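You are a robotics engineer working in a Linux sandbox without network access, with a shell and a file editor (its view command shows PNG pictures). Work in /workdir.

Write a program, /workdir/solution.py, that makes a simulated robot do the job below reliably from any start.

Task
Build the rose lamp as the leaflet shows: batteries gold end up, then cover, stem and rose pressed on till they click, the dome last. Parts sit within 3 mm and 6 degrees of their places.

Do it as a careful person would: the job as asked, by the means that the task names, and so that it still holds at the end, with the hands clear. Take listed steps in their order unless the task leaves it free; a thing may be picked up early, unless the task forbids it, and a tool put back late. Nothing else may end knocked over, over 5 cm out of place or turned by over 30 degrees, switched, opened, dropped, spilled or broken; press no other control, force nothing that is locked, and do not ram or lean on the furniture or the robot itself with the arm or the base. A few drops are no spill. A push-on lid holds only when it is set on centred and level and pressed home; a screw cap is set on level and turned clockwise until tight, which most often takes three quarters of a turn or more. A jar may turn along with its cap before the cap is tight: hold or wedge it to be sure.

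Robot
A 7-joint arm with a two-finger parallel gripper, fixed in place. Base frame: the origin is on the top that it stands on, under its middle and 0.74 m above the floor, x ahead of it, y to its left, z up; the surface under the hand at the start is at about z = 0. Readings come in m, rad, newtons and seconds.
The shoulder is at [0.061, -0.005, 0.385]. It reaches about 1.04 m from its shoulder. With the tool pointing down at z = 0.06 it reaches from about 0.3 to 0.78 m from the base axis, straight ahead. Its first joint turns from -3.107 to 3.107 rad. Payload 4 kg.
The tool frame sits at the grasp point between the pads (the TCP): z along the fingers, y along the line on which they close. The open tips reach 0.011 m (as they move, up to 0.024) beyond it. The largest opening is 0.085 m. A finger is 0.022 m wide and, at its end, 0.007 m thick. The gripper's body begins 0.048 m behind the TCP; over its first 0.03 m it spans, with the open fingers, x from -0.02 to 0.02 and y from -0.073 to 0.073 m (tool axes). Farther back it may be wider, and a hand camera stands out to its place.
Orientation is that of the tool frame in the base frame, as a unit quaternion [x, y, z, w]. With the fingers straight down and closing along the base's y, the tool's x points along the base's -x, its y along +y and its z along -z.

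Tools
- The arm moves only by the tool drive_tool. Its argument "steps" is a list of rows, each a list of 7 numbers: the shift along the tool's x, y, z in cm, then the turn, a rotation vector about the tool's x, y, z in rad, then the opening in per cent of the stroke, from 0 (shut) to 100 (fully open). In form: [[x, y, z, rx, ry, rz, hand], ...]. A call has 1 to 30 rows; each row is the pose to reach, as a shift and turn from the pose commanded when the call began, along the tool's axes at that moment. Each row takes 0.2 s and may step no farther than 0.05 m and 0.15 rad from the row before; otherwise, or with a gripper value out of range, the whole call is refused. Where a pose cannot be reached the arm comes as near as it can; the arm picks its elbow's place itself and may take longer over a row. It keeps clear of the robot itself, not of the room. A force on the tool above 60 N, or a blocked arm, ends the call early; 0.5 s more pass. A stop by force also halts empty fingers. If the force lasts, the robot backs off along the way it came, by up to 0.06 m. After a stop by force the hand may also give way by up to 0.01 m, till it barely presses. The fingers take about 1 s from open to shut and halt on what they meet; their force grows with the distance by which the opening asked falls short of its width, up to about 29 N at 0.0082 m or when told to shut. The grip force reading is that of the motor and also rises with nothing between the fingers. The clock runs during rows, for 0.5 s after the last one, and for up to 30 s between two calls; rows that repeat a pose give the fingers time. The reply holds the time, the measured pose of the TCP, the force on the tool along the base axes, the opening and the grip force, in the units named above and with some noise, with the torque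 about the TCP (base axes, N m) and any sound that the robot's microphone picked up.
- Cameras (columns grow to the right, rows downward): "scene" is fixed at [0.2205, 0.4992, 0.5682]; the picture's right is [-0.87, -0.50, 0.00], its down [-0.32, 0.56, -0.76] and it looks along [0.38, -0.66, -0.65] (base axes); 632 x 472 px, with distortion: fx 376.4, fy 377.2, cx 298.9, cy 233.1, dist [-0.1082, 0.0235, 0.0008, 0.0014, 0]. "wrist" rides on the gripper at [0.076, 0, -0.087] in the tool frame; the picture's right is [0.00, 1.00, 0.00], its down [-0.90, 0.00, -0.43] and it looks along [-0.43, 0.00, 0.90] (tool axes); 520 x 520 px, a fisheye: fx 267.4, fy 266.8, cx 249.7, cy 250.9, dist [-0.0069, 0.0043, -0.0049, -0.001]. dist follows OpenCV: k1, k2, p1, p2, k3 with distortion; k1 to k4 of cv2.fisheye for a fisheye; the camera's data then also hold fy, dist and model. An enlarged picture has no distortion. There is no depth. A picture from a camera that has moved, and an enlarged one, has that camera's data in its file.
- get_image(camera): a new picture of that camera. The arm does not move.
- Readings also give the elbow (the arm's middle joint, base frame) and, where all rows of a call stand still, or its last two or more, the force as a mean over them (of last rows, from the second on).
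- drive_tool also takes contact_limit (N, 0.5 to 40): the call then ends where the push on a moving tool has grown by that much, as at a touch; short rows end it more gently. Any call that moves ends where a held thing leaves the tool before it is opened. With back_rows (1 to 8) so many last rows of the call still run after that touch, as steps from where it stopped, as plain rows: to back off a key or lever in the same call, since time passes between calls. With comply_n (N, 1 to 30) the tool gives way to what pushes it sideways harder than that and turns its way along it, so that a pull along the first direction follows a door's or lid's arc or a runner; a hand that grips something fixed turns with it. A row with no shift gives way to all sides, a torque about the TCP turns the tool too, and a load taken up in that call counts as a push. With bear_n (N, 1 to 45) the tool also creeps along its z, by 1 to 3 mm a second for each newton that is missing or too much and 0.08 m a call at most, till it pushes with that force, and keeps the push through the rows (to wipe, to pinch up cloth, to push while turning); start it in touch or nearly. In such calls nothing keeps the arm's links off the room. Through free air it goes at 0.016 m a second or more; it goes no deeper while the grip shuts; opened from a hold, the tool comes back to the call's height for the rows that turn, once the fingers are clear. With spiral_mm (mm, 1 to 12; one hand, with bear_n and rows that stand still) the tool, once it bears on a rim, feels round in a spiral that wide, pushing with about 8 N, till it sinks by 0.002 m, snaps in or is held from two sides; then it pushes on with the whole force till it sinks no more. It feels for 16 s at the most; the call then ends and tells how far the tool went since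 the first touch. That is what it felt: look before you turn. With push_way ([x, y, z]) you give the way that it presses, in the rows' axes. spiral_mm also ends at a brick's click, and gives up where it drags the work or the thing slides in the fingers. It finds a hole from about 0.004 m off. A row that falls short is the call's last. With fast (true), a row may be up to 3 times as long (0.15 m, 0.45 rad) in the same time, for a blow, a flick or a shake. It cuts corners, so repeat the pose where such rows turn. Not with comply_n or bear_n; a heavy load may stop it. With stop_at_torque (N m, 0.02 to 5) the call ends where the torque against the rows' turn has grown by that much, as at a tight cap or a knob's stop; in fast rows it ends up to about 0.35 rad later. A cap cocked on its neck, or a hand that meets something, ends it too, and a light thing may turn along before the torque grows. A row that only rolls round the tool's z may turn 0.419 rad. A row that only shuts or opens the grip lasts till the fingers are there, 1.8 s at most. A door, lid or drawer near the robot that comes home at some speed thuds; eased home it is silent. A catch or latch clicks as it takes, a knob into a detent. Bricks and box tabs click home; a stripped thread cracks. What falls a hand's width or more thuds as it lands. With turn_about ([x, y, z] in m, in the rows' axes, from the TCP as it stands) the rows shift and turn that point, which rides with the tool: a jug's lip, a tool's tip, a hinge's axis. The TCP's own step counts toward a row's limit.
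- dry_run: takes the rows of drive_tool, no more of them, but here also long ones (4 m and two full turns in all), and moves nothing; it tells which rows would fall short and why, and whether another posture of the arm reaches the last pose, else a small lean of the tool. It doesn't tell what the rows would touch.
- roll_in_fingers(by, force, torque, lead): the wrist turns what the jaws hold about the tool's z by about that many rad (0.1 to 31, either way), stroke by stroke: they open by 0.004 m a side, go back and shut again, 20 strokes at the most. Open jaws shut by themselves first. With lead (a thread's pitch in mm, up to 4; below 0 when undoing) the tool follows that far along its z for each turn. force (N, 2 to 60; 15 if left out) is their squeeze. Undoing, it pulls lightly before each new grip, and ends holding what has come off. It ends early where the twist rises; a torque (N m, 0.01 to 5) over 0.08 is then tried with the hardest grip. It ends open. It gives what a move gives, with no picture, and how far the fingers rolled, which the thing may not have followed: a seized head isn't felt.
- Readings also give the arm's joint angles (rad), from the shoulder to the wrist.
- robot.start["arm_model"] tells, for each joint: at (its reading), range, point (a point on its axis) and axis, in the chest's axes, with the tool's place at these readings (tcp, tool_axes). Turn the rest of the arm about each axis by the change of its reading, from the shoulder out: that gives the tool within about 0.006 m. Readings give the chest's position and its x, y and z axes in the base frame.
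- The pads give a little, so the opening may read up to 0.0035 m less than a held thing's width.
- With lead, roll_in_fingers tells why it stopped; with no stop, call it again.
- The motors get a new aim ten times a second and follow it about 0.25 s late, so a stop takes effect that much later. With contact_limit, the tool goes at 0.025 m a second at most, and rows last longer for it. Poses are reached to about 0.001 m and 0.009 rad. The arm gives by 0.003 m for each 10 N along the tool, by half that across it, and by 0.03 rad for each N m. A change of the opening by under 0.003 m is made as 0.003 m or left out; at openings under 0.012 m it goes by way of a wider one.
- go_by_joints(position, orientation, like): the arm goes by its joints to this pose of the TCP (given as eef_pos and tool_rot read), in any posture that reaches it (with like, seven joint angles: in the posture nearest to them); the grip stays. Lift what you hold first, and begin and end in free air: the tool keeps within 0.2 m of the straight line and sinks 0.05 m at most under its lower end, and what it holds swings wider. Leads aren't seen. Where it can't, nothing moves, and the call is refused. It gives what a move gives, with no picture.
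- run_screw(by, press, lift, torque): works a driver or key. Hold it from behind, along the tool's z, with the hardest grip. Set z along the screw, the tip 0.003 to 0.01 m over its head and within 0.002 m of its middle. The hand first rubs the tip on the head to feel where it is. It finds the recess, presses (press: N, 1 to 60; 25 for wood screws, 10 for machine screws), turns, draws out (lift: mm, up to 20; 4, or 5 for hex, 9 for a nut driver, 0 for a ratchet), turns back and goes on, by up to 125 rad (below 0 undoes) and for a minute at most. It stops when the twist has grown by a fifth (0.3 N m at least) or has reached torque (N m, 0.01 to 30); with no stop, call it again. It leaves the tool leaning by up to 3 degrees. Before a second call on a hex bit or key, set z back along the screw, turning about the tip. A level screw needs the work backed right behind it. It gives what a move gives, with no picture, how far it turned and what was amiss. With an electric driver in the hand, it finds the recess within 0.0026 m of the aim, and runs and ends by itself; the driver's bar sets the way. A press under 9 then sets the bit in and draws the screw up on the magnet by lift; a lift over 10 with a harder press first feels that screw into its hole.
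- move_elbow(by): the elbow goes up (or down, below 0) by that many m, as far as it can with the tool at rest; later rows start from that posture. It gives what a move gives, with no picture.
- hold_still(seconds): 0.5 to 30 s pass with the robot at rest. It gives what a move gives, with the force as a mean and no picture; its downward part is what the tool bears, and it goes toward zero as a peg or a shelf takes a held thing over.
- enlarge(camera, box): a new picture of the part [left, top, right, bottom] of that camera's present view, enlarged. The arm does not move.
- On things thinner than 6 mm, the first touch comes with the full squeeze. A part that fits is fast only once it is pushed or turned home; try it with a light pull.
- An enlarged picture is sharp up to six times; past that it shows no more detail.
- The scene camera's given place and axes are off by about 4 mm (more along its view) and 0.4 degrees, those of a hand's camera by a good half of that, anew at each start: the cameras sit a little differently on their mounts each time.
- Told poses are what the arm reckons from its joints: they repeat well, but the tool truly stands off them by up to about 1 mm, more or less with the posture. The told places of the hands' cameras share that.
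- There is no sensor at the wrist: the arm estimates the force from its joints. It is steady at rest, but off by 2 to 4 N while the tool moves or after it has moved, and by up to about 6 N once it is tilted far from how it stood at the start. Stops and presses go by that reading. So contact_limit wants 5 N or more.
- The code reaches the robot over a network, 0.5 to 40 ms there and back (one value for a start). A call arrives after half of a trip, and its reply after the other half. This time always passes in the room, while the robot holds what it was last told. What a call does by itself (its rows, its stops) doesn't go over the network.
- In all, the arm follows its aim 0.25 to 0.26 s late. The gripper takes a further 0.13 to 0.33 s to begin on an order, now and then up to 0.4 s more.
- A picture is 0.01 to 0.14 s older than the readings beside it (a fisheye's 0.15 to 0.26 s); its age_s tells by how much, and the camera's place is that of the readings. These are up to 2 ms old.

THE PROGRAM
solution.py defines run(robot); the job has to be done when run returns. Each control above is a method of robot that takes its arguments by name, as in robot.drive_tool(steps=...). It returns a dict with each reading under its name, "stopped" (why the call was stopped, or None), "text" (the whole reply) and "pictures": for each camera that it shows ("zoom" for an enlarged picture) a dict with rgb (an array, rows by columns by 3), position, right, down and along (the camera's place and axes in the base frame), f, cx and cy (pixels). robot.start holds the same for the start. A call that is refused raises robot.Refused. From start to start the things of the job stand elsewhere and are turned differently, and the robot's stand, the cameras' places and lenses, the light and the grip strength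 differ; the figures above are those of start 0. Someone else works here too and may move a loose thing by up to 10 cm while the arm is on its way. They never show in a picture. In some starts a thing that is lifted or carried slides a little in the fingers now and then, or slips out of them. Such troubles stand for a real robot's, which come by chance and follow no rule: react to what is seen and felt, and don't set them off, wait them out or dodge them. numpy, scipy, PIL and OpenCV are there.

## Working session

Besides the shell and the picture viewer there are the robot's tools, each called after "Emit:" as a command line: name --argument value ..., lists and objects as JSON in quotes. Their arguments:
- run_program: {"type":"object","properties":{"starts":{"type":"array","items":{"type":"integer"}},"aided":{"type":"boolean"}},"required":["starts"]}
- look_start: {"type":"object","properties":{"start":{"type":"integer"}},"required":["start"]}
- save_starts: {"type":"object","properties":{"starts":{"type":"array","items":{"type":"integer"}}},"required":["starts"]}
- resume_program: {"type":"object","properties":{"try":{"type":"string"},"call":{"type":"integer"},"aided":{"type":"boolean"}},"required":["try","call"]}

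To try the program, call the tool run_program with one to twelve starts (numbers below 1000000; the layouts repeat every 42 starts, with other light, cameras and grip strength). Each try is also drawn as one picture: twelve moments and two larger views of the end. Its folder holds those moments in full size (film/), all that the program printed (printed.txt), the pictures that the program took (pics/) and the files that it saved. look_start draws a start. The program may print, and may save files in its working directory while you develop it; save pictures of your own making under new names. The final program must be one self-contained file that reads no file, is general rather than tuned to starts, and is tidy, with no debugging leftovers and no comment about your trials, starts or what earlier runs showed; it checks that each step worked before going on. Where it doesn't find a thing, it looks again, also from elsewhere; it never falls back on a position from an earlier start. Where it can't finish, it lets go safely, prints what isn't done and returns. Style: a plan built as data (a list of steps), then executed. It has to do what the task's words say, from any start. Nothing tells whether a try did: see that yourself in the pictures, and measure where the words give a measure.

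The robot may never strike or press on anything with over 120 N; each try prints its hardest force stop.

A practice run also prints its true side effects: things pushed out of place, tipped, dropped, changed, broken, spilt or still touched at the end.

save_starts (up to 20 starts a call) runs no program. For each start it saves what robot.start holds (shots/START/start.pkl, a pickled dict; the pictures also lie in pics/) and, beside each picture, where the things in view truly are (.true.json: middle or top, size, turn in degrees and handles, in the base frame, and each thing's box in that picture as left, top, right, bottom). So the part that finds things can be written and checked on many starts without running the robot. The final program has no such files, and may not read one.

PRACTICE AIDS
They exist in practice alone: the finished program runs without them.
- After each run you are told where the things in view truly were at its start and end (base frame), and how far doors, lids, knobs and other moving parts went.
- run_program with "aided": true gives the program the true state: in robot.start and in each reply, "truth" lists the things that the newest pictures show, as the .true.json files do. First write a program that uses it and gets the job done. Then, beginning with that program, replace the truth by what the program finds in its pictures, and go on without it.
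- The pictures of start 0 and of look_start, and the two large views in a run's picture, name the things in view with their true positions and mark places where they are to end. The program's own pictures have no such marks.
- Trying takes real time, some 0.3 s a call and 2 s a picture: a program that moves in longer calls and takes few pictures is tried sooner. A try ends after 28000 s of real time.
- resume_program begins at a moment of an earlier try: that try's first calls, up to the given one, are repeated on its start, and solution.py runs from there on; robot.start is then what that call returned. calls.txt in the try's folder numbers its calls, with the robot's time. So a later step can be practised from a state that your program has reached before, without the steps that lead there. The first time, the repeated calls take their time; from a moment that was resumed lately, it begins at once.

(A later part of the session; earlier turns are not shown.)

```bash
cd /workdir; cat src/a_geom.py src/b_arm.py src/c_cam.py
```

```text
"""Builds the rose lamp: finds the parts with the wrist camera and fits them as the leaflet shows."""
from collections import namedtuple
from contextlib import suppress
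from functools import lru_cache
from itertools import product, takewhile

import cv2
import numpy as np
from scipy.spatial.transform import Rotation

rad = np.radians
UP = np.array([0.0, 0.0, 1.0])


class Trouble(Exception):
    """A step did not work out; it may be tried again."""


class Blocked(Trouble):
    """The arm can't get to where it is sent."""


# ---------------------------------------------------------------- geometry

def unit(v):
    v = np.asarray(v, float)
    return v / np.maximum(np.linalg.norm(v, axis=-1, keepdims=True), 1e-12)


def wrap(angle):
    return (angle + np.pi) % (2 * np.pi) - np.pi


def spin(vector):
    return Rotation.from_rotvec(vector).as_matrix()


def turn_of(matrix):
    return Rotation.from_matrix(matrix).as_rotvec()


def rot_y(a):
    return np.array([[np.cos(a), 0, np.sin(a)], [0, 1, 0], [-np.sin(a), 0, np.cos(a)]])


def rot_z(a):
    return np.array([[np.cos(a), -np.sin(a), 0], [np.sin(a), np.cos(a), 0], [0, 0, 1]])


def level(heading):
    return np.array([np.cos(heading), np.sin(heading), 0.0])


def angle_between(a, b):
    return float(np.arccos(np.clip(unit(a) @ unit(b), -1, 1)))


def swing(a, b):
    """The shortest rotation that takes direction a to direction b."""
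    axis = np.cross(a, b)
    if np.linalg.norm(axis) < 1e-9:
        axis = np.cross(a, [0.6, 0.8, 0.0])
    return spin(unit(axis) * angle_between(a, b))


def aim(heading, pitch=0.0, roll=0.0):
    """Tool axes. The camera faces the heading; pitch swings the fingers from straight down
    toward the heading and roll swings them to its left."""
    return rot_z(heading) @ rot_y(-pitch) @ spin([roll, 0, 0]) @ np.diag([-1.0, 1.0, -1.0])


class Pose:
    """A place p and axes R (columns)."""

    def __init__(self, p, R=None):
        self.p = np.array(p, float)
        self.R = np.eye(3) if R is None else np.array(R, float)

    def __matmul__(self, other):
        return Pose(self.at(other.p), self.R @ other.R)

    def at(self, points):
        return np.asarray(points, float) @ self.R.T + self.p

    def inv(self):
        return Pose(-self.R.T @ self.p, self.R.T)

    def moved(self, shift):
        return Pose(self.p + shift, self.R)

    def raised(self, height):
        return self.moved(height * UP)

    def turned(self, angle):
        return Pose(self.p, self.R @ rot_z(angle))

    @property
    def axis(self):
        return self.R[:, 2]

    @property
    def yaw(self):
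        return float(np.arctan2(self.R[1, 0], self.R[0, 0]))


ORIGIN = Pose([0, 0, 0])


def line(a, b, stride=0.03, twist=0.12):
    """Evenly spaced poses from a (left out) to b."""
    turn = turn_of(a.R.T @ b.R)
    n = int(max(1, np.ceil(np.linalg.norm(b.p - a.p) / stride), np.ceil(np.linalg.norm(turn) / twist)))
    return [Pose(a.p + (b.p - a.p) * k / n, a.R @ spin(turn * k / n)) for k in range(1, n + 1)]


def spread(spots, apart):
    """Those of the spots that lie this far from all that were taken before them."""
    taken = []
    for spot in spots:
        if all(np.linalg.norm((spot - other)[:2]) > apart for other in taken):
            taken.append(spot)
    return taken


def solid(pose, low, high, rounded=False):
    """A block, or a cylinder along z, from low to high in the axes of a pose.
    It is kept as slabs: rows of a normal, the offset of the middle and half the thickness."""
    half = np.abs(np.subtract(high, low)) / 2
    normals, halves = np.eye(3), half
    if rounded:
        normals = np.array([level(t) for t in np.arange(6) * np.pi / 6] + [UP])
        halves = [half[0]] * 6 + [half[2]]
    normals = normals @ pose.R.T
    return np.column_stack([normals, normals @ pose.at(np.add(low, high) / 2), halves])


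def skin(front, back, step, rounded=False):
    """Points on a tapering block, or a cone, between two rectangles (x from, x to, y from, y to, z)."""
    front, back = np.array(front, float), np.array(back, float)
    points = []
    for x0, x1, y0, y1, z in np.linspace(front, back, 1 + int(np.ceil(abs(front[4] - back[4]) / step))):
        u, v = (a.ravel() for a in np.meshgrid(*[np.linspace(-1, 1, 1 + int(np.ceil(abs(size) / step)))
                                                 for size in (x1 - x0, y1 - y0)]))
        out = np.maximum(np.abs(u), np.abs(v))
        if rounded:
            u, v = np.array([u, v]) * out / np.maximum(np.hypot(u, v), 1e-9)
        layer = np.column_stack([x0 + (x1 - x0) * (u + 1) / 2, y0 + (y1 - y0) * (v + 1) / 2, np.full(len(u), z)])
        points.append(layer[out == 1] if points else layer)
    return np.vstack(points)


class Solids:
    """Several solids, to keep away from or to be hidden by."""

    def __init__(self, solids):
        slabs = np.array([np.resize(s, (7, 5)) for s in solids], np.float32)
        self.normals, self.offsets, self.halves = slabs[..., :3], slabs[..., 3:4], slabs[..., 4:]

    def gap(self, points):
        """How far each point is from the nearest solid, at the least."""
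        outside = self.normals @ points.T.astype(np.float32)
        outside -= self.offsets
        np.abs(outside, out=outside)
        outside -= self.halves
        return outside.max(axis=1).min(axis=0)

    def hide(self, eye, points, margin=0.0008):
        """Which points lie in or behind a solid as seen from the eye."""
        start, way = self.normals @ eye[:, None] - self.offsets, self.normals @ (points - eye).T + 1e-12
        a, b = (-self.halves - margin - start) / way, (self.halves + margin - start) / way
        enter, leave = np.minimum(a, b).max(axis=1), np.maximum(a, b).min(axis=1)
        return np.any((enter < leave) & (enter < 1) & (enter > 0), axis=0)


# ---------------------------------------------------------------- the arm

STROKE = 0.085
PAD = 0.011  # half the width of a finger
CAMERA = Pose([0.076, 0, -0.087], rot_y(-np.arcsin(0.43)) @ rot_z(np.pi / 2))


def tip_reach(opening):
    """How far the fingertips reach beyond the TCP; they swing forward as they shut."""
    return np.sqrt(0.0575 ** 2 - (opening / 2 - 0.0057) ** 2) - 0.0333


def hand_blocks(opening):
    """What the camera sees of the fingers and the palm, as blocks in the tool's axes."""
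    y, z = opening / 2, tip_reach(opening)
    links = ((PAD, 0.007, 0.0, 0.038), (0.009, 0.014, 0.006, 0.04), (0.015, 0.031, 0.036, 0.06))
    blocks = [((-x, side * y, z - far), (x, side * (y + thick), z - near))
              for side in (-1, 1) for x, thick, near, far in links]
    return blocks + [((-0.02, -0.073, -0.095), (0.02, 0.073, -0.048))]


@lru_cache(maxsize=None)
def hand_points(opening):
    """Points on the hand, its camera and the wrist, and the room that each of them needs (drawn in mm)."""
    y, z = 500 * opening, 1000 * tip_reach(opening)
    wide = 63 + 0.25 * y
    finger = [(skin((-11, 11, y, y + 7, z), (-11, 11, y, y + 7, z - 38), 5), 0),
              (skin((-7.5, 7.5, y + 7, y + 13, z - 6.5), (-13.5, 13.5, y + 7, y + 32, z - 45), 6), 0),
              (skin((-14, 14, y, y + 32, z - 45), (-20, 20, 0, wide, -70), 9), 1),
              (skin((-20, 20, 0, wide, -70), (-20, 20, 0, wide - 8, -88), 10), 1)]
    parts = finger + [(points * [1, -1, 1], room) for points, room in finger] + [
        (skin((-12, 12, -20, 20, -48), (-38, 38, -40, 40, -100), 9, True), 1),
        (skin((-38, 38, -38, 38, -100), (-38, 38, -38, 38, -200), 14, True), 3),
        (skin((-42, 42, -42, 42, -200), (-50, 50, -50, 50, -360), 22, True), 8),
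        (skin((-55, -30, -18, 18, -84), (-55, -30, -18, 18, -121), 10), 1),
        (skin((72, 90, -15, 15, -83), (58, 98, -15, 15, -100), 9), 2),
        (skin((50, 98, -15, 15, -105), (33, 85, -15, 15, -125), 12), 2),
        (skin((33, 79, -46, 46, -132), (33, 79, -46, 46, -173), 14), 3)]
    return (np.vstack([points for points, _ in parts]) / 1000,
            np.concatenate([np.full(len(points), room / 1000) for points, room in parts]))


class Chain:
    """Closed-form kinematics of the arm with its elbow straight up."""

    def __init__(self, start):
        model = start["arm_model"]
        points = np.array(model["point"])
        self.shoulder = np.array(start["chest position"]) + [points[0][0], points[0][1], 0.0]
        self.upper = np.linalg.norm(points[3] - points[1])
        self.fore = np.linalg.norm(points[5] - points[3])
        self.hand = np.linalg.norm(np.array(model["tcp"]) - points[5])
        self.low, self.high = np.array(model["range"]).T

    def pose(self, q):
        R = rot_z(q[0]) @ rot_y(q[1])
        p = self.shoulder + self.upper * R[:, 2]
        R = R @ rot_z(-q[2]) @ rot_y(q[3])
        p = p + self.fore * R[:, 2]
        R = R @ rot_z(-q[4]) @ rot_y(q[5]) @ rot_z(np.pi - q[6])
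        return Pose(p + self.hand * R[:, 2], R)

    def joints(self, pose):
        """Joint angles for a tool pose, or None beyond the reach."""
        w = pose.p - self.hand * pose.axis - self.shoulder
        far = np.linalg.norm(w)
        bend = (far ** 2 - self.upper ** 2 - self.fore ** 2) / (2 * self.upper * self.fore)
        if abs(bend) >= 1:
            return None
        q1, q4 = np.arctan2(w[1], w[0]), np.arccos(bend)
        q2 = np.arccos(w[2] / far) - np.arctan2(self.fore * np.sin(q4), self.upper + self.fore * bend)
        M = (rot_z(q1) @ rot_y(q2 + q4)).T @ pose.R
        return np.array([q1, q2, 0.0, q4, -np.arctan2(M[1, 2], M[0, 2]), np.arccos(np.clip(M[2, 2], -1, 1)),
                         wrap(np.pi - np.arctan2(M[2, 1], -M[2, 0]))])

    def stretch(self, pose):
        """The share of the arm's length that a pose takes."""
        return np.linalg.norm(pose.p - self.hand * pose.axis - self.shoulder) / (self.upper + self.fore)

    def ease(self, pose):
        """How far (rad) a pose is from the ends of the joints and from singular postures."""
        q = self.joints(pose)
        if q is None:
            return -1.0
        wrist = pose.p - self.hand * pose.axis - self.shoulder
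        return min(np.min(q - self.low), np.min(self.high - q), q[3] - 0.25, q[5] - 0.15, 2.2 - abs(q[4]),
                   1.9 - abs(q[0]), 5 * (np.hypot(*wrist[:2]) - 0.2))

    def elbow(self, q):
        return self.shoulder + self.upper * (rot_z(q[0]) @ rot_y(q[1]))[:, 2]

    def forearm(self, pose):
        """Points from the elbow to the wrist."""
        return np.linspace(self.elbow(self.joints(pose)), pose.p - self.hand * pose.axis, 9)

    def stray(self, q):
        """How far the elbow is from its highest place."""
        upright = self.joints(self.pose(q))
        return 0.0 if upright is None else np.linalg.norm(self.elbow(q) - self.elbow(upright))

    def nearest(self, q, pose):
        """The joint angles in which the arm, moving them as little as it can, gets from q to a pose nearby."""
        def towards(other):
            return np.concatenate([other.p - now.p, turn_of(other.R @ now.R.T)])

        now = self.pose(q)
        slope = np.column_stack([towards(self.pose(q + 1e-5 * e)) / 1e-5 for e in np.eye(7)])
        return q + np.linalg.pinv(slope, 0.01) @ towards(pose)

    def inward(self, point):
        """The heading from a point to the arm's base."""
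        return float(np.arctan2(self.shoulder[1] - point[1], self.shoulder[0] - point[0]))

    def arc(self, a, b, qa=None):
        """Poses from a to b along which the joints turn evenly and the height changes evenly."""
        qa, qb = self.joints(a) if qa is None else qa, self.joints(b)
        if qa is None or qb is None:
            return None
        n = 1 + int(np.abs(qb - qa).max() / 0.25)
        while True:
            shares = np.linspace(0, 1, n + 1)
            path = [self.pose(qa + s * (qb - qa)) for s in shares]
            path = [pose.raised(a.p[2] + s * (b.p[2] - a.p[2]) - pose.p[2]) for s, pose in zip(shares, path)]
            longest = max(max(np.linalg.norm(u.p - v.p) / 0.035, np.linalg.norm(turn_of(u.R.T @ v.R)) / 0.13)
                          for u, v in zip(path, path[1:]))
            if longest <= 1:
                return path[1:]
            n = int(n * longest) + 1


class Arm:
    """Moves the tool through poses and keeps the newest readings."""

    def __init__(self, robot):
        self.robot = robot
        self.chain = Chain(robot.start)
        self.now = robot.start
        self.asked = STROKE
        self.clicked = False
        self.knocks = 0

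    @property
    def pose(self):
        return Pose(self.now["eef_pos"], Rotation.from_quat(self.now["tool_rot"]).as_matrix())

    @property
    def q(self):
        return np.array(self.now["joint angles"])

    @property
    def opening(self):
        return self.now["opening"]

    def take(self, reply):
        """Keeps the readings of a move. Tells why it was stopped, if it was."""
        self.now = reply
        self.clicked |= any(sound in str(reply.get("heard")) for sound in ("snap", "click"))
        if "left the tool" in (reply["stopped"] or ""):
            raise Trouble("the part slipped out of the fingers")
        return reply["stopped"]

    def drive(self, poses, **options):
        """One call through the poses."""
        back = self.pose.inv()
        hand = float(np.clip(100 * self.asked / STROKE, 0, 100))
        steps = [[*map(float, 100 * step.p), *map(float, turn_of(step.R)), hand] for step in (back @ p for p in poses)]
        return self.take(self.robot.drive_tool(steps=steps, **options))

    def follow(self, path):
        """Drives through the poses, in as few calls as the rows' limits allow.
        Where the arm meets something, it goes back a little."""
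        while path:
            here = self.pose
            path = line(here, path[0], 0.048, 0.145) + path[1:]
            n = 1
            while n < min(30, len(path)) and np.linalg.norm(turn_of(here.R.T @ path[n].R)) < 2.9:
                n += 1
            if self.drive(path[:n]):
                why, way = self.now["stopped"], [here] + path[:n]
                reached = np.argmin([np.linalg.norm(pose.at(CAMERA.p) - self.pose.at(CAMERA.p)) for pose in way])
                self.knocks += 1
                self.drive(line(self.pose, way[max(reached - 2, 0)]))
                raise Blocked("the arm was " + why)
            path = path[n:]

    def sweep(self, path, leeway):
        """Follows a path that turns the tool in free air only. The elbow strays as the tool turns, and is
        brought back up before it has strayed farther than the leeway."""
        q, done = self.q, 0
        for k, (pose, after) in enumerate(zip(path, path[1:]), 1):
            q = self.chain.nearest(self.chain.nearest(q, pose), after)
            if self.chain.stray(q) > leeway and not np.allclose(pose.R, after.R, atol=1e-3):
                self.follow(path[done:k])
                self.raise_elbow()
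                q, done = self.q, k
        self.follow(path[done:])

    def go(self, pose, stride=0.03):
        self.follow(line(self.pose, pose, stride) + [pose])

    def settle(self, pose):
        """Goes to a pose nearby as exactly as the arm can."""
        self.go(pose, 0.01)
        for _ in range(3):
            if np.linalg.norm(self.pose.p - pose.p) > 0.0003:
                self.follow([pose] * 2)

    def bear(self, force, path=None, **options):
        """Pushes straight down with this force, for a while or along a path."""
        way = [float(x) for x in -self.pose.R[2]]
        return self.drive(path or [self.pose] * 10, bear_n=force, push_way=way, **options)

    def feel(self, pose, limit, stride):
        """Creeps toward a pose till the push on the tool has grown by the limit. Tells whether it did."""
        path = line(self.pose, pose, stride) + [pose]
        return any(self.drive(path[k:k + 30], contact_limit=limit) for k in range(0, len(path), 30))

    def raise_elbow(self):
        """Brings the elbow back up. The tool swings by a few millimetres meanwhile."""
        if self.chain.stray(self.q) > 0.08:
            self.take(self.robot.move_elbow(by=0.3))
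        upright = self.chain.joints(self.pose)
        if self.chain.stray(self.q) > 0.012 and abs(upright[6] - self.q[6]) < np.pi:
            with suppress(self.robot.Refused):
                self.take(self.robot.go_by_joints(position=self.now["eef_pos"], orientation=self.now["tool_rot"],
                                                  like=[float(x) for x in upright]))

    def grip(self, opening):
        self.asked = min(opening, STROKE)
        self.drive([self.pose] * 2)
        return self.opening


# ---------------------------------------------------------------- pictures

def soft(x, width):
    return np.clip(0.5 + x / (2 * width), 0, 1)


def sample(image, pixels):
    pixels = pixels.astype(np.float32)
    return cv2.remap(image, pixels[..., 0], pixels[..., 1], cv2.INTER_LINEAR, borderMode=cv2.BORDER_REPLICATE)


def hues(rgb):
    """For each pixel: log(red / green), log(blue / green) and the brightness, 1 for the lit table."""
    rgb = cv2.GaussianBlur(np.asarray(rgb, np.float32), (0, 0), 0.8) + 4
    light = rgb.max(axis=2) / max(np.percentile(rgb[::4, ::4, 0], 90), 130)
    return np.log(rgb[..., 0] / rgb[..., 1]), np.log(rgb[..., 2] / rgb[..., 1]), light


def tint_of(rgb):
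    """A camera's colour cast, judged by the wooden table."""
    a, b, light = hues(rgb)
    tint = (0.0, 0.0)
    for _ in range(5):
        red, blue = a - 0.12 - tint[0], b + 0.25 - tint[1]
        wood = (np.abs(red) < 0.14) & (np.abs(red - blue) < 0.15) & (light > 0.7)
        if wood.sum() > 200:
            tint = (np.median(a[wood]) - 0.12, np.median(b[wood]) + 0.25)
    return tint


# How much a pixel looks like a colour, from its hues.
COLOURS = {
    "green": lambda a, b, v: soft(np.minimum(-a, 0.02 - b) - 0.07, 0.05) * soft(-a - b - 0.14, 0.06),
    "red": lambda a, b, v: soft(a - 0.75, 0.15) * soft(a - b - 0.6, 0.15) * soft(b + 0.45, 0.15),
    "gold": lambda a, b, v: (soft(-b - 0.5 * a - 0.36, 0.07) * soft(a + 0.03, 0.05) * soft(-b - 1.6 * a, 0.1)
                             * soft(v - 0.3, 0.1)),
    "navy": lambda a, b, v: (soft(0.43 + 1.2 * np.maximum(b - 0.03, 0) - v, 0.07) * soft(b + 0.16, 0.06) * soft(0.2 - a, 0.05)
                             * soft(a + 1.5 * b + 0.15, 0.1)),
    "brown": lambda a, b, v: soft(a - 0.24, 0.06) * soft(0.75 - a, 0.1) * soft(b + 0.55, 0.1) * soft(0.85 - v, 0.1),
    "grey": lambda a, b, v: soft(0.13 - np.abs(a), 0.05) * soft(0.17 - np.abs(b), 0.05) * soft(0.7 - v, 0.1),
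    "hole": lambda a, b, v: soft(0.24 - v, 0.08),
    "dark": lambda a, b, v: soft(0.4 - v, 0.1) * soft(0.17 - np.abs(a), 0.06),
    "board": lambda a, b, v: soft(b - a - 0.01, 0.025) * soft(0.1 - np.abs(b), 0.03) * soft(v - 0.35, 0.08),
    "paper": lambda a, b, v: soft(b + 0.16, 0.04) * soft(a - b - 0.02, 0.03) * soft(v - 0.55, 0.1),
    "table": lambda a, b, v: soft(a - b - 0.26, 0.04) * soft(b + 0.42, 0.05) * soft(0.24 - a, 0.04) * soft(v - 0.35, 0.1),
}


class View:
    """One picture with its camera. For the wrist camera, mount holds the correction of its told place
    (first three numbers) and axes (last three), and opening tells where the fingers hide things."""

    def __init__(self, data, tint=None, mount=None, opening=None):
        self.rgb = np.asarray(data["rgb"])
        self.tint = tint or tint_of(self.rgb)
        u, _, v = np.linalg.svd(np.column_stack([data["right"], data["down"], data["along"]]))
        self.told = Pose(data["position"], u @ v)
        self.mount = mount
        tool = self.told @ CAMERA.inv()
        self.hand = [] if opening is None else [solid(tool, *corners) for corners in hand_blocks(opening)]
        self.f = np.array([data["f"], data.get("fy", data["f"])])
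        self.centre = np.array([data["cx"], data["cy"]])
        self.model = data.get("model")
        self.dist = np.array(data["dist"], float) if self.model else None
        self.size = np.array(self.rgb.shape[1::-1])
        self.maps = {}

    @property
    def pose(self):
        return self.told if self.mount is None else self.told @ Pose(self.mount[:3], spin(self.mount[3:]))

    def pixels(self, points, pose=None):
        pose = pose or self.pose
        v = (np.asarray(points, float) - pose.p) @ pose.R
        if self.model == "fisheye":
            r = np.maximum(np.linalg.norm(v[..., :2], axis=-1, keepdims=True), 1e-12)
            t = np.minimum(np.arctan2(r, v[..., 2:]), 1.45)
            xy = v[..., :2] / r * t * (1 + sum(k * t ** (2 * i + 2) for i, k in enumerate(self.dist)))
        else:
            xy = v[..., :2] / np.maximum(v[..., 2:], 1e-4)
            if self.model:
                square = np.minimum(np.sum(xy ** 2, axis=-1, keepdims=True), 3.0)
                xy = xy * (1 + self.dist[0] * square + self.dist[1] * square ** 2)
        return xy * self.f + self.centre

    def rays(self, pixels):
        xy = (np.asarray(pixels, float) - self.centre) / self.f
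        if self.model == "fisheye":
            r = t = np.maximum(np.linalg.norm(xy, axis=-1, keepdims=True), 1e-12)
            for _ in range(5):
                t = r / (1 + sum(k * t ** (2 * i + 2) for i, k in enumerate(self.dist)))
            v = np.concatenate([xy / r * np.sin(t), np.cos(t)], -1)
        else:
            v = unit(np.concatenate([xy, np.ones_like(xy[..., :1])], -1))
        return v @ self.pose.R.T

    def ground(self, pixels, height):
        """Where the rays through these pixels meet a level plane."""
        rays, eye = self.rays(pixels), self.pose.p
        return eye + rays * (height - eye[2]) / np.minimum(rays[..., 2:], -1e-3)

    def shows(self, pixels, margin=0):
        return np.all((pixels >= margin) & (pixels <= self.size - 1 - margin), axis=-1)

    def colour(self, name):
        """How much each pixel looks like a colour, from 0 to 1."""
        if name not in self.maps:
            a, b, light = hues(self.rgb)
            self.maps[name] = COLOURS[name](a - self.tint[0], b - self.tint[1], light).astype(np.float32)
        return self.maps[name]

    def clear(self):
        """The pixels that show the room, not the hand or the rim of the lens."""
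        if "clear" not in self.maps:
            grid = np.stack(np.meshgrid(*[np.arange(1.5, n, 4) for n in self.size]), -1)
            rays, eye = self.rays(grid).reshape(-1, 3), self.told.p
            clear = rays @ self.told.axis > np.cos(rad(61))
            if self.hand:
                clear &= ~Solids(self.hand).hide(eye, eye + rays, 0.002)
            self.maps["clear"] = cv2.resize(clear.reshape(grid.shape[:2]).astype(np.uint8), self.rgb.shape[1::-1]) > 0
        return self.maps["clear"]


class Eye:
    """The wrist camera. Its pictures lag, so the arm rests a moment before each."""

    def __init__(self, arm):
        self.arm = arm
        self.mount = np.zeros(6)
        self.lens = View(arm.robot.start["pictures"]["wrist"])

    def view(self, data):
        return View(data, self.lens.tint, self.mount, self.arm.opening)

    def whole(self):
        self.arm.follow([self.arm.pose])
        return self.view(self.arm.robot.get_image(camera="wrist")["pictures"]["wrist"])

    def scene(self):
        return View(self.arm.robot.get_image(camera="scene")["pictures"]["scene"])

    def zoom(self, point, radius):
        """An enlarged picture of the ball of this radius round a point."""
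        self.arm.follow([self.arm.pose])
        camera = self.arm.pose @ CAMERA
        half = np.clip(self.lens.f[0] * radius / np.linalg.norm(point - camera.p), 40, 170)
        middle = np.clip(self.lens.pixels(point, camera), half, self.lens.size - 1 - half)
        box = [int(round(x)) for x in (*(middle - half), *(middle + half))]
        return self.view(self.arm.robot.enlarge(camera="wrist", box=box)["pictures"]["zoom"])
```

```bash
cd /workdir; cat src/d_shape.py src/e_kit.py src/f_find.py
```

```text
# ---------------------------------------------------------------- shapes and their outlines

def ring(radius, z, at=(0.0, 0.0)):
    t = np.linspace(0, 2 * np.pi, 48, endpoint=False)
    return np.column_stack([at[0] + radius * np.cos(t), at[1] + radius * np.sin(t), np.full(len(t), z)])


def barrel(colour, *profile):
    """A convex solid of revolution from its (radius, height) corners, in mm."""
    return colour, np.vstack([ring(r, z) for r, z in profile]) / 1000, 0


def disc(colour, radius, z, facing=1, at=(0.0, 0.0)):
    """A round mark that is seen from above (facing 1) or from below (-1), in mm."""
    return colour, ring(radius, z, at) / 1000, facing


def block(colour, low, high, facing=0):
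    return colour, np.array(list(product(*zip(low, high)))) / 1000, facing


def sheet(colour, outline):
    """A flat figure in the y-z plane, from one half of its outline, in mm."""
    yz = np.vstack([outline, np.array(outline)[::-1] * [-1, 1]])
    return colour, np.column_stack([np.zeros(len(yz)), yz]) / 1000, None


class Shape:
    """A thing drawn as coloured patches (colour, points, facing), stacked along its z axis.
    A patch is the hull of its points; one with facing None is a flat polygon."""

    def __init__(self, *patches):
        self.colours = np.array([patch[0] for patch in patches] + [""])
        self.vague = np.array([patch[0] not in COLOURS for patch in patches] + [False])
        self.facing = [patch[2] for patch in patches]
        self.points = np.vstack([patch[1] for patch in patches])
        self.first = np.cumsum([0] + [len(patch[1]) for patch in patches])
        self.height = np.array([patch[1][:, 2].mean() for patch in patches])

    def draw(self, pixels, eye_height, size):
        """From its points' pixels: a picture of patch numbers (-1 outside) and each patch's border."""
        pixels = np.clip(pixels, -3000, 3000)
        labels = np.full(size[::-1], -1, np.int16)
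        borders = []
        for k in np.argsort(-np.abs(self.height - eye_height), kind="stable"):
            if self.facing[k] and self.facing[k] * (eye_height - self.height[k]) <= 0:
                continue
            index = np.arange(self.first[k], self.first[k + 1])
            if self.facing[k] is not None:
                index = index[cv2.convexHull(pixels[index].astype(np.float32), returnPoints=False)[:, 0]]
            cv2.fillPoly(labels, [np.round(pixels[index] * 16).astype(np.int32)], int(k), shift=4)
            borders.append((k, index))
        return labels, borders

    def stamp(self, view, pose, floor=0.0):
        """The part of a picture round the thing, as slices, and the patch numbers there."""
        points = pose.at(self.points)
        points[:, 2] = np.maximum(points[:, 2], floor)
        pixels, eye = view.pixels(points), view.pose.p
        margin = 2 + 0.005 * view.f[0] / np.linalg.norm(pose.p - eye)
        low = np.clip(pixels.min(axis=0) - margin, 0, view.size - 1).astype(int)
        high = np.clip(pixels.max(axis=0) + margin + 1, low + 1, view.size).astype(int)
        labels, _ = self.draw(pixels - low, (eye - pose.p) @ pose.axis, tuple(high - low))
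        return (slice(low[1], high[1]), slice(low[0], high[0])), labels

    def outline(self, view, pose, blockers=(), spacing=5.0):
        """Points on the visible borders between colours: their places on the thing, their outward
        normals in the picture and the colours inside and outside."""
        pixels, eye = np.clip(view.pixels(pose.at(self.points)), -3000, 3000), view.pose.p
        labels, borders = self.draw(pixels, (eye - pose.p) @ pose.axis, tuple(view.size))
        rank = np.full(len(self.colours), -1)
        rank[[k for k, _ in borders]] = np.arange(len(borders))
        rows = []
        for k, i in borders:
            j = np.roll(i, -1)
            edge = pixels[j] - pixels[i]
            length = np.linalg.norm(edge, axis=1)
            ends = np.cumsum(length)
            marks = np.arange(spacing / 2, ends[-1], spacing)
            side = np.searchsorted(ends, marks)
            rest = ((ends[side] - marks) / length[side])[:, None]
            sense = np.sign(np.sum(pixels[i, 0] * pixels[j, 1] - pixels[j, 0] * pixels[i, 1]))
            rows.append(np.column_stack([self.points[i[side]] * rest + self.points[j[side]] * (1 - rest),
                                         sense * unit(edge[side][:, ::-1] * [1, -1]), np.full(len(side), k)]))
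        rows = np.vstack(rows)
        at = view.pixels(pose.at(rows[:, :3]))
        keep = view.shows(at, 6)
        if view.hand or blockers:
            keep &= ~Solids([*view.hand, *blockers]).hide(eye, pose.at(rows[:, :3]))
        local, normal, patch, at = rows[keep, :3], rows[keep, 3:5], rows[keep, 5].astype(int), at[keep]
        inner, outer = (labels[tuple(np.round(at + s * normal).astype(int).T[::-1])] for s in (-2, 2))
        keep = (inner == patch) & (self.colours[outer] != self.colours[patch]) & (rank[outer] < rank[patch])
        return local[keep], normal[keep], self.colours[patch[keep]], self.colours[outer[keep]]


def find_edges(view, at, normal, inside, outside, reach):
    """Searches along each normal for the border. Gives its offset in pixels and its strength."""
    width = 2 if reach <= 4 else 4
    steps = np.arange(-reach - width - 1, reach + width + 2, dtype=np.float32)
    tangent = normal[:, ::-1] * [1, -1]
    lines = at[:, None] + steps[None, :, None] * normal[:, None]

    def jump(profile):
        total = np.cumsum(profile, axis=1)
        n = len(steps) - 2 * width
        before = total[:, width - 1:width - 1 + n] - total[:, :n] + profile[:, :n]
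        return (total[:, 2 * width:] - total[:, width:width + n] - before) / width

    rgb = sum(sample(view.rgb, lines + s * tangent[:, None]).astype(np.float32) for s in (-1.5, 0, 1.5)) / 3
    contrast = np.linalg.norm(jump(rgb), axis=2)
    fits = np.zeros(lines.shape[:2], np.float32)
    for names, sign in ((inside, -1), (outside, 1)):
        for name in set(names) & set(COLOURS):
            fits[names == name] += sign * sample(view.colour(name), lines[names == name])
    offsets = steps[width:-width]
    score = (np.clip(jump(fits), -0.1, 1) + 0.15) * np.sqrt(contrast) * np.exp(-0.4 * (offsets / (reach + 1)) ** 2)
    rows = np.arange(len(at))
    best = 1 + np.argmax(score[:, 1:-1], axis=1)
    for _ in range(2):
        near = np.clip(best[:, None] + [-1, 0, 1], 1, len(offsets) - 2)
        best = near[rows, np.argmax(contrast[rows[:, None], near], axis=1)]
    left, peak, right = (contrast[rows, best + s] for s in (-1, 0, 1))
    shift = np.clip(0.5 * (left - right) / np.minimum(left - 2 * peak + right, -1e-3), -1, 1)
    strength = soft(peak - 14, 8) * (peak >= np.maximum(left, right)) * soft(score[rows, best] - 1.2, 1.0)
    return offsets[best] + shift, strength


def fit_outline(shape, pose, views, leeway, frame=None, reach=0.006, blockers=(), mount=None):
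    """Moves a shape till its outline lies on the edges in the pictures.

    leeway tells how far the given pose may be off: shifts along and turns about the axes of the
    frame. With mount, the wrist camera's correction is fitted too, in place.
    Gives the pose and the share of the outline that lies on an edge."""
    frame = frame or Pose(pose.p)
    scale = np.array([*leeway, *([0.003] * 3 + [0.005] * 3 if mount is not None else [])], float)
    x = np.zeros(len(scale))
    if mount is not None:
        x[6:] = mount / scale[6:]

    def place(x):
        step = x * scale
        if mount is not None:
            mount[:] = step[6:]
        return frame @ Pose(step[:3], spin(step[3:6])) @ frame.inv() @ pose

    def misses(x):
        now = place(x)
        return np.concatenate([np.sum((view.pixels(now.at(local)) - goal) * normal, axis=1)
                               for view, local, normal, goal in edges])

    for span in [reach / 2 ** k for k in range(6) if reach / 2 ** k > 0.0006] + [0.0005]:
        now, edges, strength, spread = place(x), [], [], []
        for view in views:
            local, normal, inside, outside = shape.outline(view, now, blockers)
            if len(local):
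                per_metre = view.f[0] / np.linalg.norm(now.at(local.mean(axis=0)) - view.pose.p)
                pixels = int(np.clip(round(span * per_metre), 3, 60))
                at = view.pixels(now.at(local))
                offset, found = find_edges(view, at, normal, inside, outside, pixels)
                edges.append((view, local, normal, at + normal * offset[:, None]))
                strength += list(found)
                spread += [max(0.7, pixels / 5)] * len(found)
        if len(strength) < 12:
            return now, 0.0
        strength, spread = np.array(strength), np.array(spread)
        for widen in (3.0, 1.5, 1.0, 1.0):
            miss = misses(x) / spread
            slope = np.column_stack([(misses(x + 1e-3 * e) / spread - miss) / 1e-3 for e in np.eye(len(x))])
            weight = 0.25 * strength / (1 + (miss / widen) ** 2) ** 1.5
            x = x - np.linalg.solve(slope.T @ (slope * weight[:, None]) + np.eye(len(x)), slope.T @ (weight * miss) + x)
    return place(x), float(np.mean((strength > 0.3) & (np.abs(misses(x)) < 1.5)))


# ---------------------------------------------------------------- the kit (shapes in mm, from each part's foot)

FELT, DECK, BOARD_TOP = 0.034, 0.040, 0.018
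BOARD = np.array([0.1, 0.145, 0.0])  # half its size
BOARD_SHAPE = Shape(*[(colour, skin((-0.1, 0.1, -0.145, 0.145, z), (-0.1, 0.1, -0.145, 0.145, BOARD_TOP), 0.025), 0)
                      for colour, z in (("plywood", 0.0), ("board", BOARD_TOP))])
WELLS = [0.0175 * level(rad(t)) for t in (90, 210, 330)]
SLOTS = [np.array([x, 0.0, 0.0]) for x in (-0.038, 0.038)]

# colours: those that it is found by; the first of them lies round the height `middle`
# bulk:    blocks (half x, half y, from z, to z) and cylinders (radius, from z, to z) that enclose it
# rests:   each way that it can rest: the tilt, the height of its foot, the turn about its own axis
#          and whether it is steady enough to be put down so
# sockets: the depth of the holes that take it, by the height of their rims
Kind = namedtuple("Kind", "count shape colours middle bulk rests sockets grips")
Rest = namedtuple("Rest", "tilt foot turn steady", defaults=[0, True])

# The pads close on a `width` and should touch between the heights `span`. Their tips stay within the
# heights `window` and, coming from the side, pass the axis by `depth` at most. `turn` (degrees about
# the axis) is the closing line's; None closes on the two ends. The fingers' angle to the axis lies in `pitches`.
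Grip = namedtuple("Grip", "width span window depth turn pitches", defaults=[0, (0, 180)])

KIT = {
    "base": Kind(
        1, Shape(barrel("brown", (62, 0), (63, 3), (63, 10), (58, 25.5)), barrel("brown", (47.5, 25.5), (47.5, 34)),
                 disc("green", 47.5, 34), barrel("hole", (26.2, 34), (26.2, 40)), disc("grey", 26.2, 40),
                 *[disc("hole", 7.4, 40.01, 1, 1000 * well[:2]) for well in WELLS],
                 *[block("hole", (1000 * x - 1.6, -5, 34.01), (1000 * x + 1.6, 5, 34.01), 1) for x, _, _ in SLOTS]),
        ("green", "brown"), 34, [(63, 0, 27), (47.5, 27, 34), (26.2, 34, 40)], [Rest(0, 0)], {}, []),
    "dome": Kind(
        1, Shape(barrel("brass", (52, 0), (52, 4)), disc("glass", 49.5, 4), barrel("gold", (5.9, 121), (4.5, 130)),
                 barrel("gold", (8, 130), (10, 132), (10, 141), (8, 143))),
        ("gold",), 134, [(52, 0, 100), (42, 100, 115), (25, 115, 121), (10, 121, 143)], [Rest(0, 0)], {},
        [Grip(20, (131, 142), (125, 200), 20)]),
    "cover": Kind(
        1, Shape(barrel("green", (29.3, 0), (29.3, 26.8), (27.7, 30.6), (24.8, 34), (14, 36.3)),
                 disc("gold", 5.4, 36.4), disc("dark", 26.8, -0.01, -1)),
        ("green", "gold", "dark"), 18, [(30, 0, 37)], [Rest(0, 0), Rest(90, 30), Rest(180, 37)], {},
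        [Grip(60, (8, 28), (10, 30), 20)]),
    "rose": Kind(
        1, Shape(barrel("green", (9, 0), (9, 11)), disc("hole", 2.7, -0.01, -1),
                 barrel("red", (9, 11), (14.5, 13.5), (19.5, 19.5), (21.8, 30), (11, 37), (3, 38))),
        ("red", "green"), 26, [(9, 0, 11), (21.5, 11, 40)],
        [Rest(0, 0), Rest(59, 7.7), Rest(83, 17.5), Rest(128, 35), Rest(180, 40)], {},
        [Grip(43, (22, 34), (17, 38), 18)]),
    "leaf": Kind(
        2, Shape(sheet("green", [(7.2, 22.8), (10.3, 26.6), (14.2, 31.8), (17.3, 37.8), (19.4, 44.3), (20.1, 50.8),
                                 (19.5, 57.8), (17.7, 64.6), (13.6, 72), (6.8, 67.1), (2.4, 61.3), (0, 57.1)]),
                 block("green", (-2, -7, 12), (2, 7, 26)), block("green", (-1.3, -4.6, 0), (1.3, 4.6, 12))),
        ("green",), 43, [(2, 7, 0, 26), (3, 20, 26, 62), (3, 17, 62, 72)],
        [Rest(90, 2), Rest(72, 4.6, 90), Rest(0, 0, steady=False)], {BOARD_TOP: 12, FELT: 12},
        [Grip(2, (52, 62), (52, 200), 20, 90), Grip(40, (44, 56), (25, 200), 1.7, 0, (0, 60)),
         Grip(14, (13, 22), (-9, 22), 1.7, 0, (70, 180))]),
    "battery": Kind(
        3, Shape(barrel("navy", (6.5, 0), (7, 0.6), (7, 33)), barrel("gold", (7, 33), (7, 48.6)),
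                 disc("shine", 6.95, 48.6), barrel("steel", (2.6, 49), (2.6, 50.4))),
        ("gold", "navy"), 41, [(7, 0, 50.5)], [Rest(0, 0), Rest(90, 7), Rest(180, 50.5)], {BOARD_TOP: 14, DECK: 34},
        [Grip(14, (37, 49), (37, 200), 5.5), Grip(14, (12, 44), (12, 48), 5.5), Grip(50.5, None, None, 5.5, None)]),
    "stem": Kind(
        1, Shape(barrel("steel", (2.3, 0), (2.9, 0.8), (2.9, 11)), barrel("green", (6, 11), (6, 31), (5.5, 33)),
                 barrel("white", (2.5, 33), (2.5, 42.6), (1.5, 43.8))),
        ("green",), 22, [(3, 0, 11), (6, 11, 33), (2.5, 33, 44)],
        [Rest(90, 6), Rest(0, 0, steady=False), Rest(180, 44, steady=False)], {BOARD_TOP: 11},
        [Grip(12, (16, 32), (17, 200), 4.5), Grip(12, (14, 32), (13.5, 200), 4.5), Grip(12, (14, 32), (13.5, 200), 2.5),
         Grip(44, None, None, 4.5, None)]),
}


class Thing:
    """A part of the kit, its pose and the height of what it rests on."""

    def __init__(self, name, pose, floor=0.0):
        self.name, self.kind, self.pose, self.floor = name, KIT[name], pose, floor
        self.seat = None  # its pose on the base, once it is fitted
        self.views = []  # the close pictures that its pose was measured in
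        self.misses = 0  # how often it was reached for in vain

    @property
    def middle(self):
        return self.pose.at([0, 0, self.kind.middle / 1000])

    @property
    def length(self):
        return self.kind.bulk[-1][-1] / 1000

    @property
    def centre(self):
        return self.pose.at([0, 0, self.length / 2])

    @property
    def radius(self):
        """That of a ball round its centre that holds it."""
        return np.hypot(self.length / 2, max(max(block[:-2]) for block in self.kind.bulk) / 1000)

    def blocks(self):
        for *half, low, high in self.kind.bulk:
            yield (np.array([-half[0], -half[-1], low]) / 1000, np.array([half[0], half[-1], high]) / 1000,
                   len(half) == 1)

    def solids(self):
        return [solid(self.pose, *block) for block in self.blocks()]

    def points(self):
        """Points on its bulk, in its own axes."""
        return np.vstack([skin((-x, x, -y, y, low[2]), (-x, x, -y, y, z), 0.012, rounded)
                          for low, (x, y, z), rounded in self.blocks()])


# ---------------------------------------------------------------- finding things

CELL = 0.005
GRID = np.stack(np.meshgrid(np.arange(-0.2, 1.15, CELL), np.arange(-1.0, 1.0, CELL), [0.0]), -1)[:, :, 0]


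def map_of(views, colour, height=0.0):
    """A colour as seen from straight above, for what lies at this height."""
    total, count = np.zeros((2, *GRID.shape[:2]), np.float32)
    for view in views:
        pixels = view.pixels(GRID + height * UP)
        seen = view.shows(pixels) * sample(view.clear().astype(np.float32), pixels)
        total += seen * sample(view.colour(colour), pixels)
        count += seen
    return total / np.maximum(count, 1)


def match_plate(image, fields, yaws):
    """Where a pattern of rectangles (weight, x from, x to, y from, y to) fits a map best, and how well."""
    reach = int(np.hypot(*np.abs(np.array(fields)[:, 1:].reshape(-1, 2, 2)).max(axis=(0, 2))) / CELL) + 1
    offsets = CELL * np.stack(np.meshgrid(*[np.arange(-reach, reach + 1)] * 2, [0]), -1)[:, :, 0]

    def best_at(yaw):
        x, y, _ = np.moveaxis(offsets @ rot_z(yaw), -1, 0)
        pattern = sum(w * soft(np.minimum(x - x0, x1 - x), CELL / 2) * soft(np.minimum(y - y0, y1 - y), CELL / 2)
                      for w, x0, x1, y0, y1 in fields)
        score = cv2.filter2D(image, -1, pattern / pattern.clip(0).sum(), borderType=cv2.BORDER_CONSTANT)
        cell = np.unravel_index(score.argmax(), score.shape)
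        return score[cell], yaw, cell

    _, yaw, _ = max(map(best_at, yaws))
    score, yaw, cell = max(map(best_at, yaw + rad(np.arange(-4, 5))))
    return Pose(GRID[cell], rot_z(yaw)), score


def find_board(views):
    x, y, _ = BOARD
    fields = [(2, -x, x, -y, y), (-1, -x - 0.03, x + 0.03, -y - 0.03, y + 0.03)]
    return match_plate(map_of(views, "board", BOARD_TOP), fields, rad(np.arange(0, 180, 6)))


def find_table(views):
    """The cells of the grid that belong to the table's top."""
    wood = cv2.morphologyEx((map_of(views, "table") > 0.5).astype(np.uint8), cv2.MORPH_CLOSE, np.ones((3, 3)))
    borders, _ = cv2.findContours(wood, cv2.RETR_EXTERNAL, cv2.CHAIN_APPROX_NONE)
    return cv2.fillPoly(np.zeros_like(wood), sorted(borders, key=cv2.contourArea)[-1:], 1)


def find_leaflet(views, table, board):
    """The middle of the leaflet's lower edge, with y pointing to its back. It stands at one end of the board."""
    within = np.zeros_like(table)
    if table.any():
        cv2.fillConvexPoly(within, cv2.convexHull(cv2.findNonZero(table)), 1)
    within = cv2.erode(within, np.ones((5, 5))) * (np.linalg.norm(GRID - board.p, axis=2) < 0.5)
    fields = [(2, -0.21, 0.21, 0, 0.04), (-1, -0.25, 0.25, -0.03, 0.04)]
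    under = np.all(np.abs(board.inv().at(GRID)[..., :2]) < BOARD[:2], axis=2)
    image = np.where(table | under, -1, within * map_of(views, "paper")).astype(np.float32)
    return match_plate(image / 2, fields, board.yaw + np.add.outer([0, np.pi], rad(np.arange(-18, 19, 6))).ravel())


class Search:
    """Looks for parts in some pictures, leaving out what the known things account for."""

    def __init__(self, room, views, known):
        self.room, self.views, self.known = room, views, list(known)
        self.masks = {}

    def free(self, view, colour):
        if (view, colour) not in self.masks:
            taken = np.zeros(view.rgb.shape[:2], np.uint8)
            for thing in self.known:
                if colour in thing.kind.colours and (thing.middle - view.pose.p) @ view.pose.axis > 0.03:
                    window, labels = thing.kind.shape.stamp(view, thing.pose, thing.floor)
                    width = 1 + 2 * int(1 + 0.002 * view.f[0] / np.linalg.norm(thing.middle - view.pose.p))
                    mine = (thing.kind.shape.colours == colour)[labels].astype(np.uint8)
                    taken[window] |= cv2.dilate(mine, np.ones((width, width), np.uint8))
            self.masks[view, colour] = view.clear() & (taken == 0)
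        return self.masks[view, colour]

    def agreement(self, thing, view):
        """How well the colours in a picture agree with a thing, from 0 to 1; None where it can't tell."""
        if not view.shows(view.pixels(thing.middle), 8):
            return None
        shape = thing.kind.shape
        window, labels = shape.stamp(view, thing.pose, thing.floor)
        both = either = shown = drawn = 0
        for colour in thing.kind.colours:
            mine = (shape.colours == colour)[labels]
            free = self.free(view, colour)[window] & ~shape.vague[labels]
            seen = view.colour(colour)[window] * free
            area, overlap = np.count_nonzero(mine & free), seen[mine].sum()
            both, either = both + overlap, either + area + seen.sum() - overlap
            shown, drawn = shown + area, drawn + np.count_nonzero(mine)
        return both / either if shown > max(10, 0.4 * drawn) else None

    def likeness(self, thing):
        """The agreement over all pictures, leaving out the worst few: there it may be hidden."""
        scores = sorted(s for s in (self.agreement(thing, view) for view in self.views) if s is not None)
        scores = scores[len(scores) // 3:]
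        return sum(scores) / max(len(scores), min(2, len(self.views)))

    def blobs(self, view, kind):
        """The middles of the patches in a picture that have the colour and about the size of a kind."""
        colour = kind.colours[0]
        mask = ((view.colour(colour) > 0.4) & self.free(view, colour)).astype(np.uint8)
        _, _, stats, centres = cv2.connectedComponentsWithStats(mask)
        spots = view.ground(centres[1:], kind.middle / 1000)
        size = np.sqrt(stats[1:, cv2.CC_STAT_AREA]) * np.linalg.norm(spots - view.pose.p, axis=1) / view.f[0]
        return centres[1:][(size > max(0.005, 0.6e-3 * kind.bulk[-1][0])) & (size < 0.11) & (stats[1:, -1] > 12)]

    def guesses(self, name, view, pixel):
        """For each way that a part may rest under a pixel: the part, turned in the ways that differ."""
        kind = KIT[name]
        for floor in (0.0, BOARD_TOP, FELT, DECK):
            sunk = [Rest(0, -kind.sockets[floor])] if floor in kind.sockets else []
            for tilt, foot, turn, _ in kind.rests + sunk:
                R = rot_y(rad(tilt)) @ rot_z(rad(turn))
                spot = view.ground(pixel, floor + (foot + kind.middle * R[2, 2]) / 1000)
                if self.room.may_rest(spot, floor):
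                    yaws = np.arange(12) * np.pi / 6 if tilt % 180 else [0] if name != "leaf" else np.arange(8) * np.pi / 8
                    turned = [rot_z(yaw) @ R for yaw in yaws]
                    yield [Thing(name, Pose(spot - R[:, 2] * kind.middle / 1000, R), floor) for R in turned]

    def polish(self, thing, propped=False):
        """Shifts and turns a guess for as long as it gets more likely; one that may be propped is also tilted."""
        best = self.likeness(thing)
        turns = thing.name == "leaf" or abs(thing.pose.axis[2]) < 0.95
        moves = np.diag([0.002, 0.002, 0.002, 0.16, 0.16, 0.16])[[True, True, propped, propped, propped, turns]]
        for scale, move, sign in product((1, 1, 0.5) * (1 + propped), moves, (1, -1)):
            step = Pose(scale * sign * move[:3], spin(scale * sign * move[3:]))
            for _ in range(4):
                about = Pose(thing.middle)
                other = Thing(thing.name, about @ step @ about.inv() @ thing.pose, thing.floor)
                score = self.likeness(other)
                if score <= best:
                    break
                best, thing = score, other
        return best, thing

    def candidates(self, name, near=None, radius=0.03):
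        """The likely places of a kind, best first, each with its likeness."""
        found, tried = [], set()
        for view in self.views:
            for pixel in self.blobs(view, KIT[name]):
                for turned in self.guesses(name, view, pixel):
                    spot = turned[0].middle
                    cell = (*np.round(spot / [0.004, 0.004, 0.001]), round(turned[0].pose.axis[2], 1))
                    if cell in tried or (near is not None and np.linalg.norm((spot - near)[:2]) > radius):
                        continue
                    score, k = max((self.agreement(thing, view) or 0, k) for k, thing in enumerate(turned))
                    if score > 0.15:
                        tried.add(cell)
                        found.append((self.likeness(turned[k]), turned[k]))
        chosen = []
        for score, thing in sorted(found, key=lambda pair: -pair[0]):
            if score > 0.12 and len(chosen) < 4 + 2 * KIT[name].count and not any(
                    np.all(np.abs(thing.middle - other.middle) < [0.01, 0.01, 0.001])
                    and abs(thing.pose.axis[2] - other.pose.axis[2]) < 0.2 for other in chosen):
                chosen.append(thing)
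        return sorted(map(self.polish, chosen), key=lambda pair: -pair[0])

    def accept(self, thing):
        self.known.append(thing)
        self.masks = {key: mask for key, mask in self.masks.items() if key[1] not in thing.kind.colours}
```

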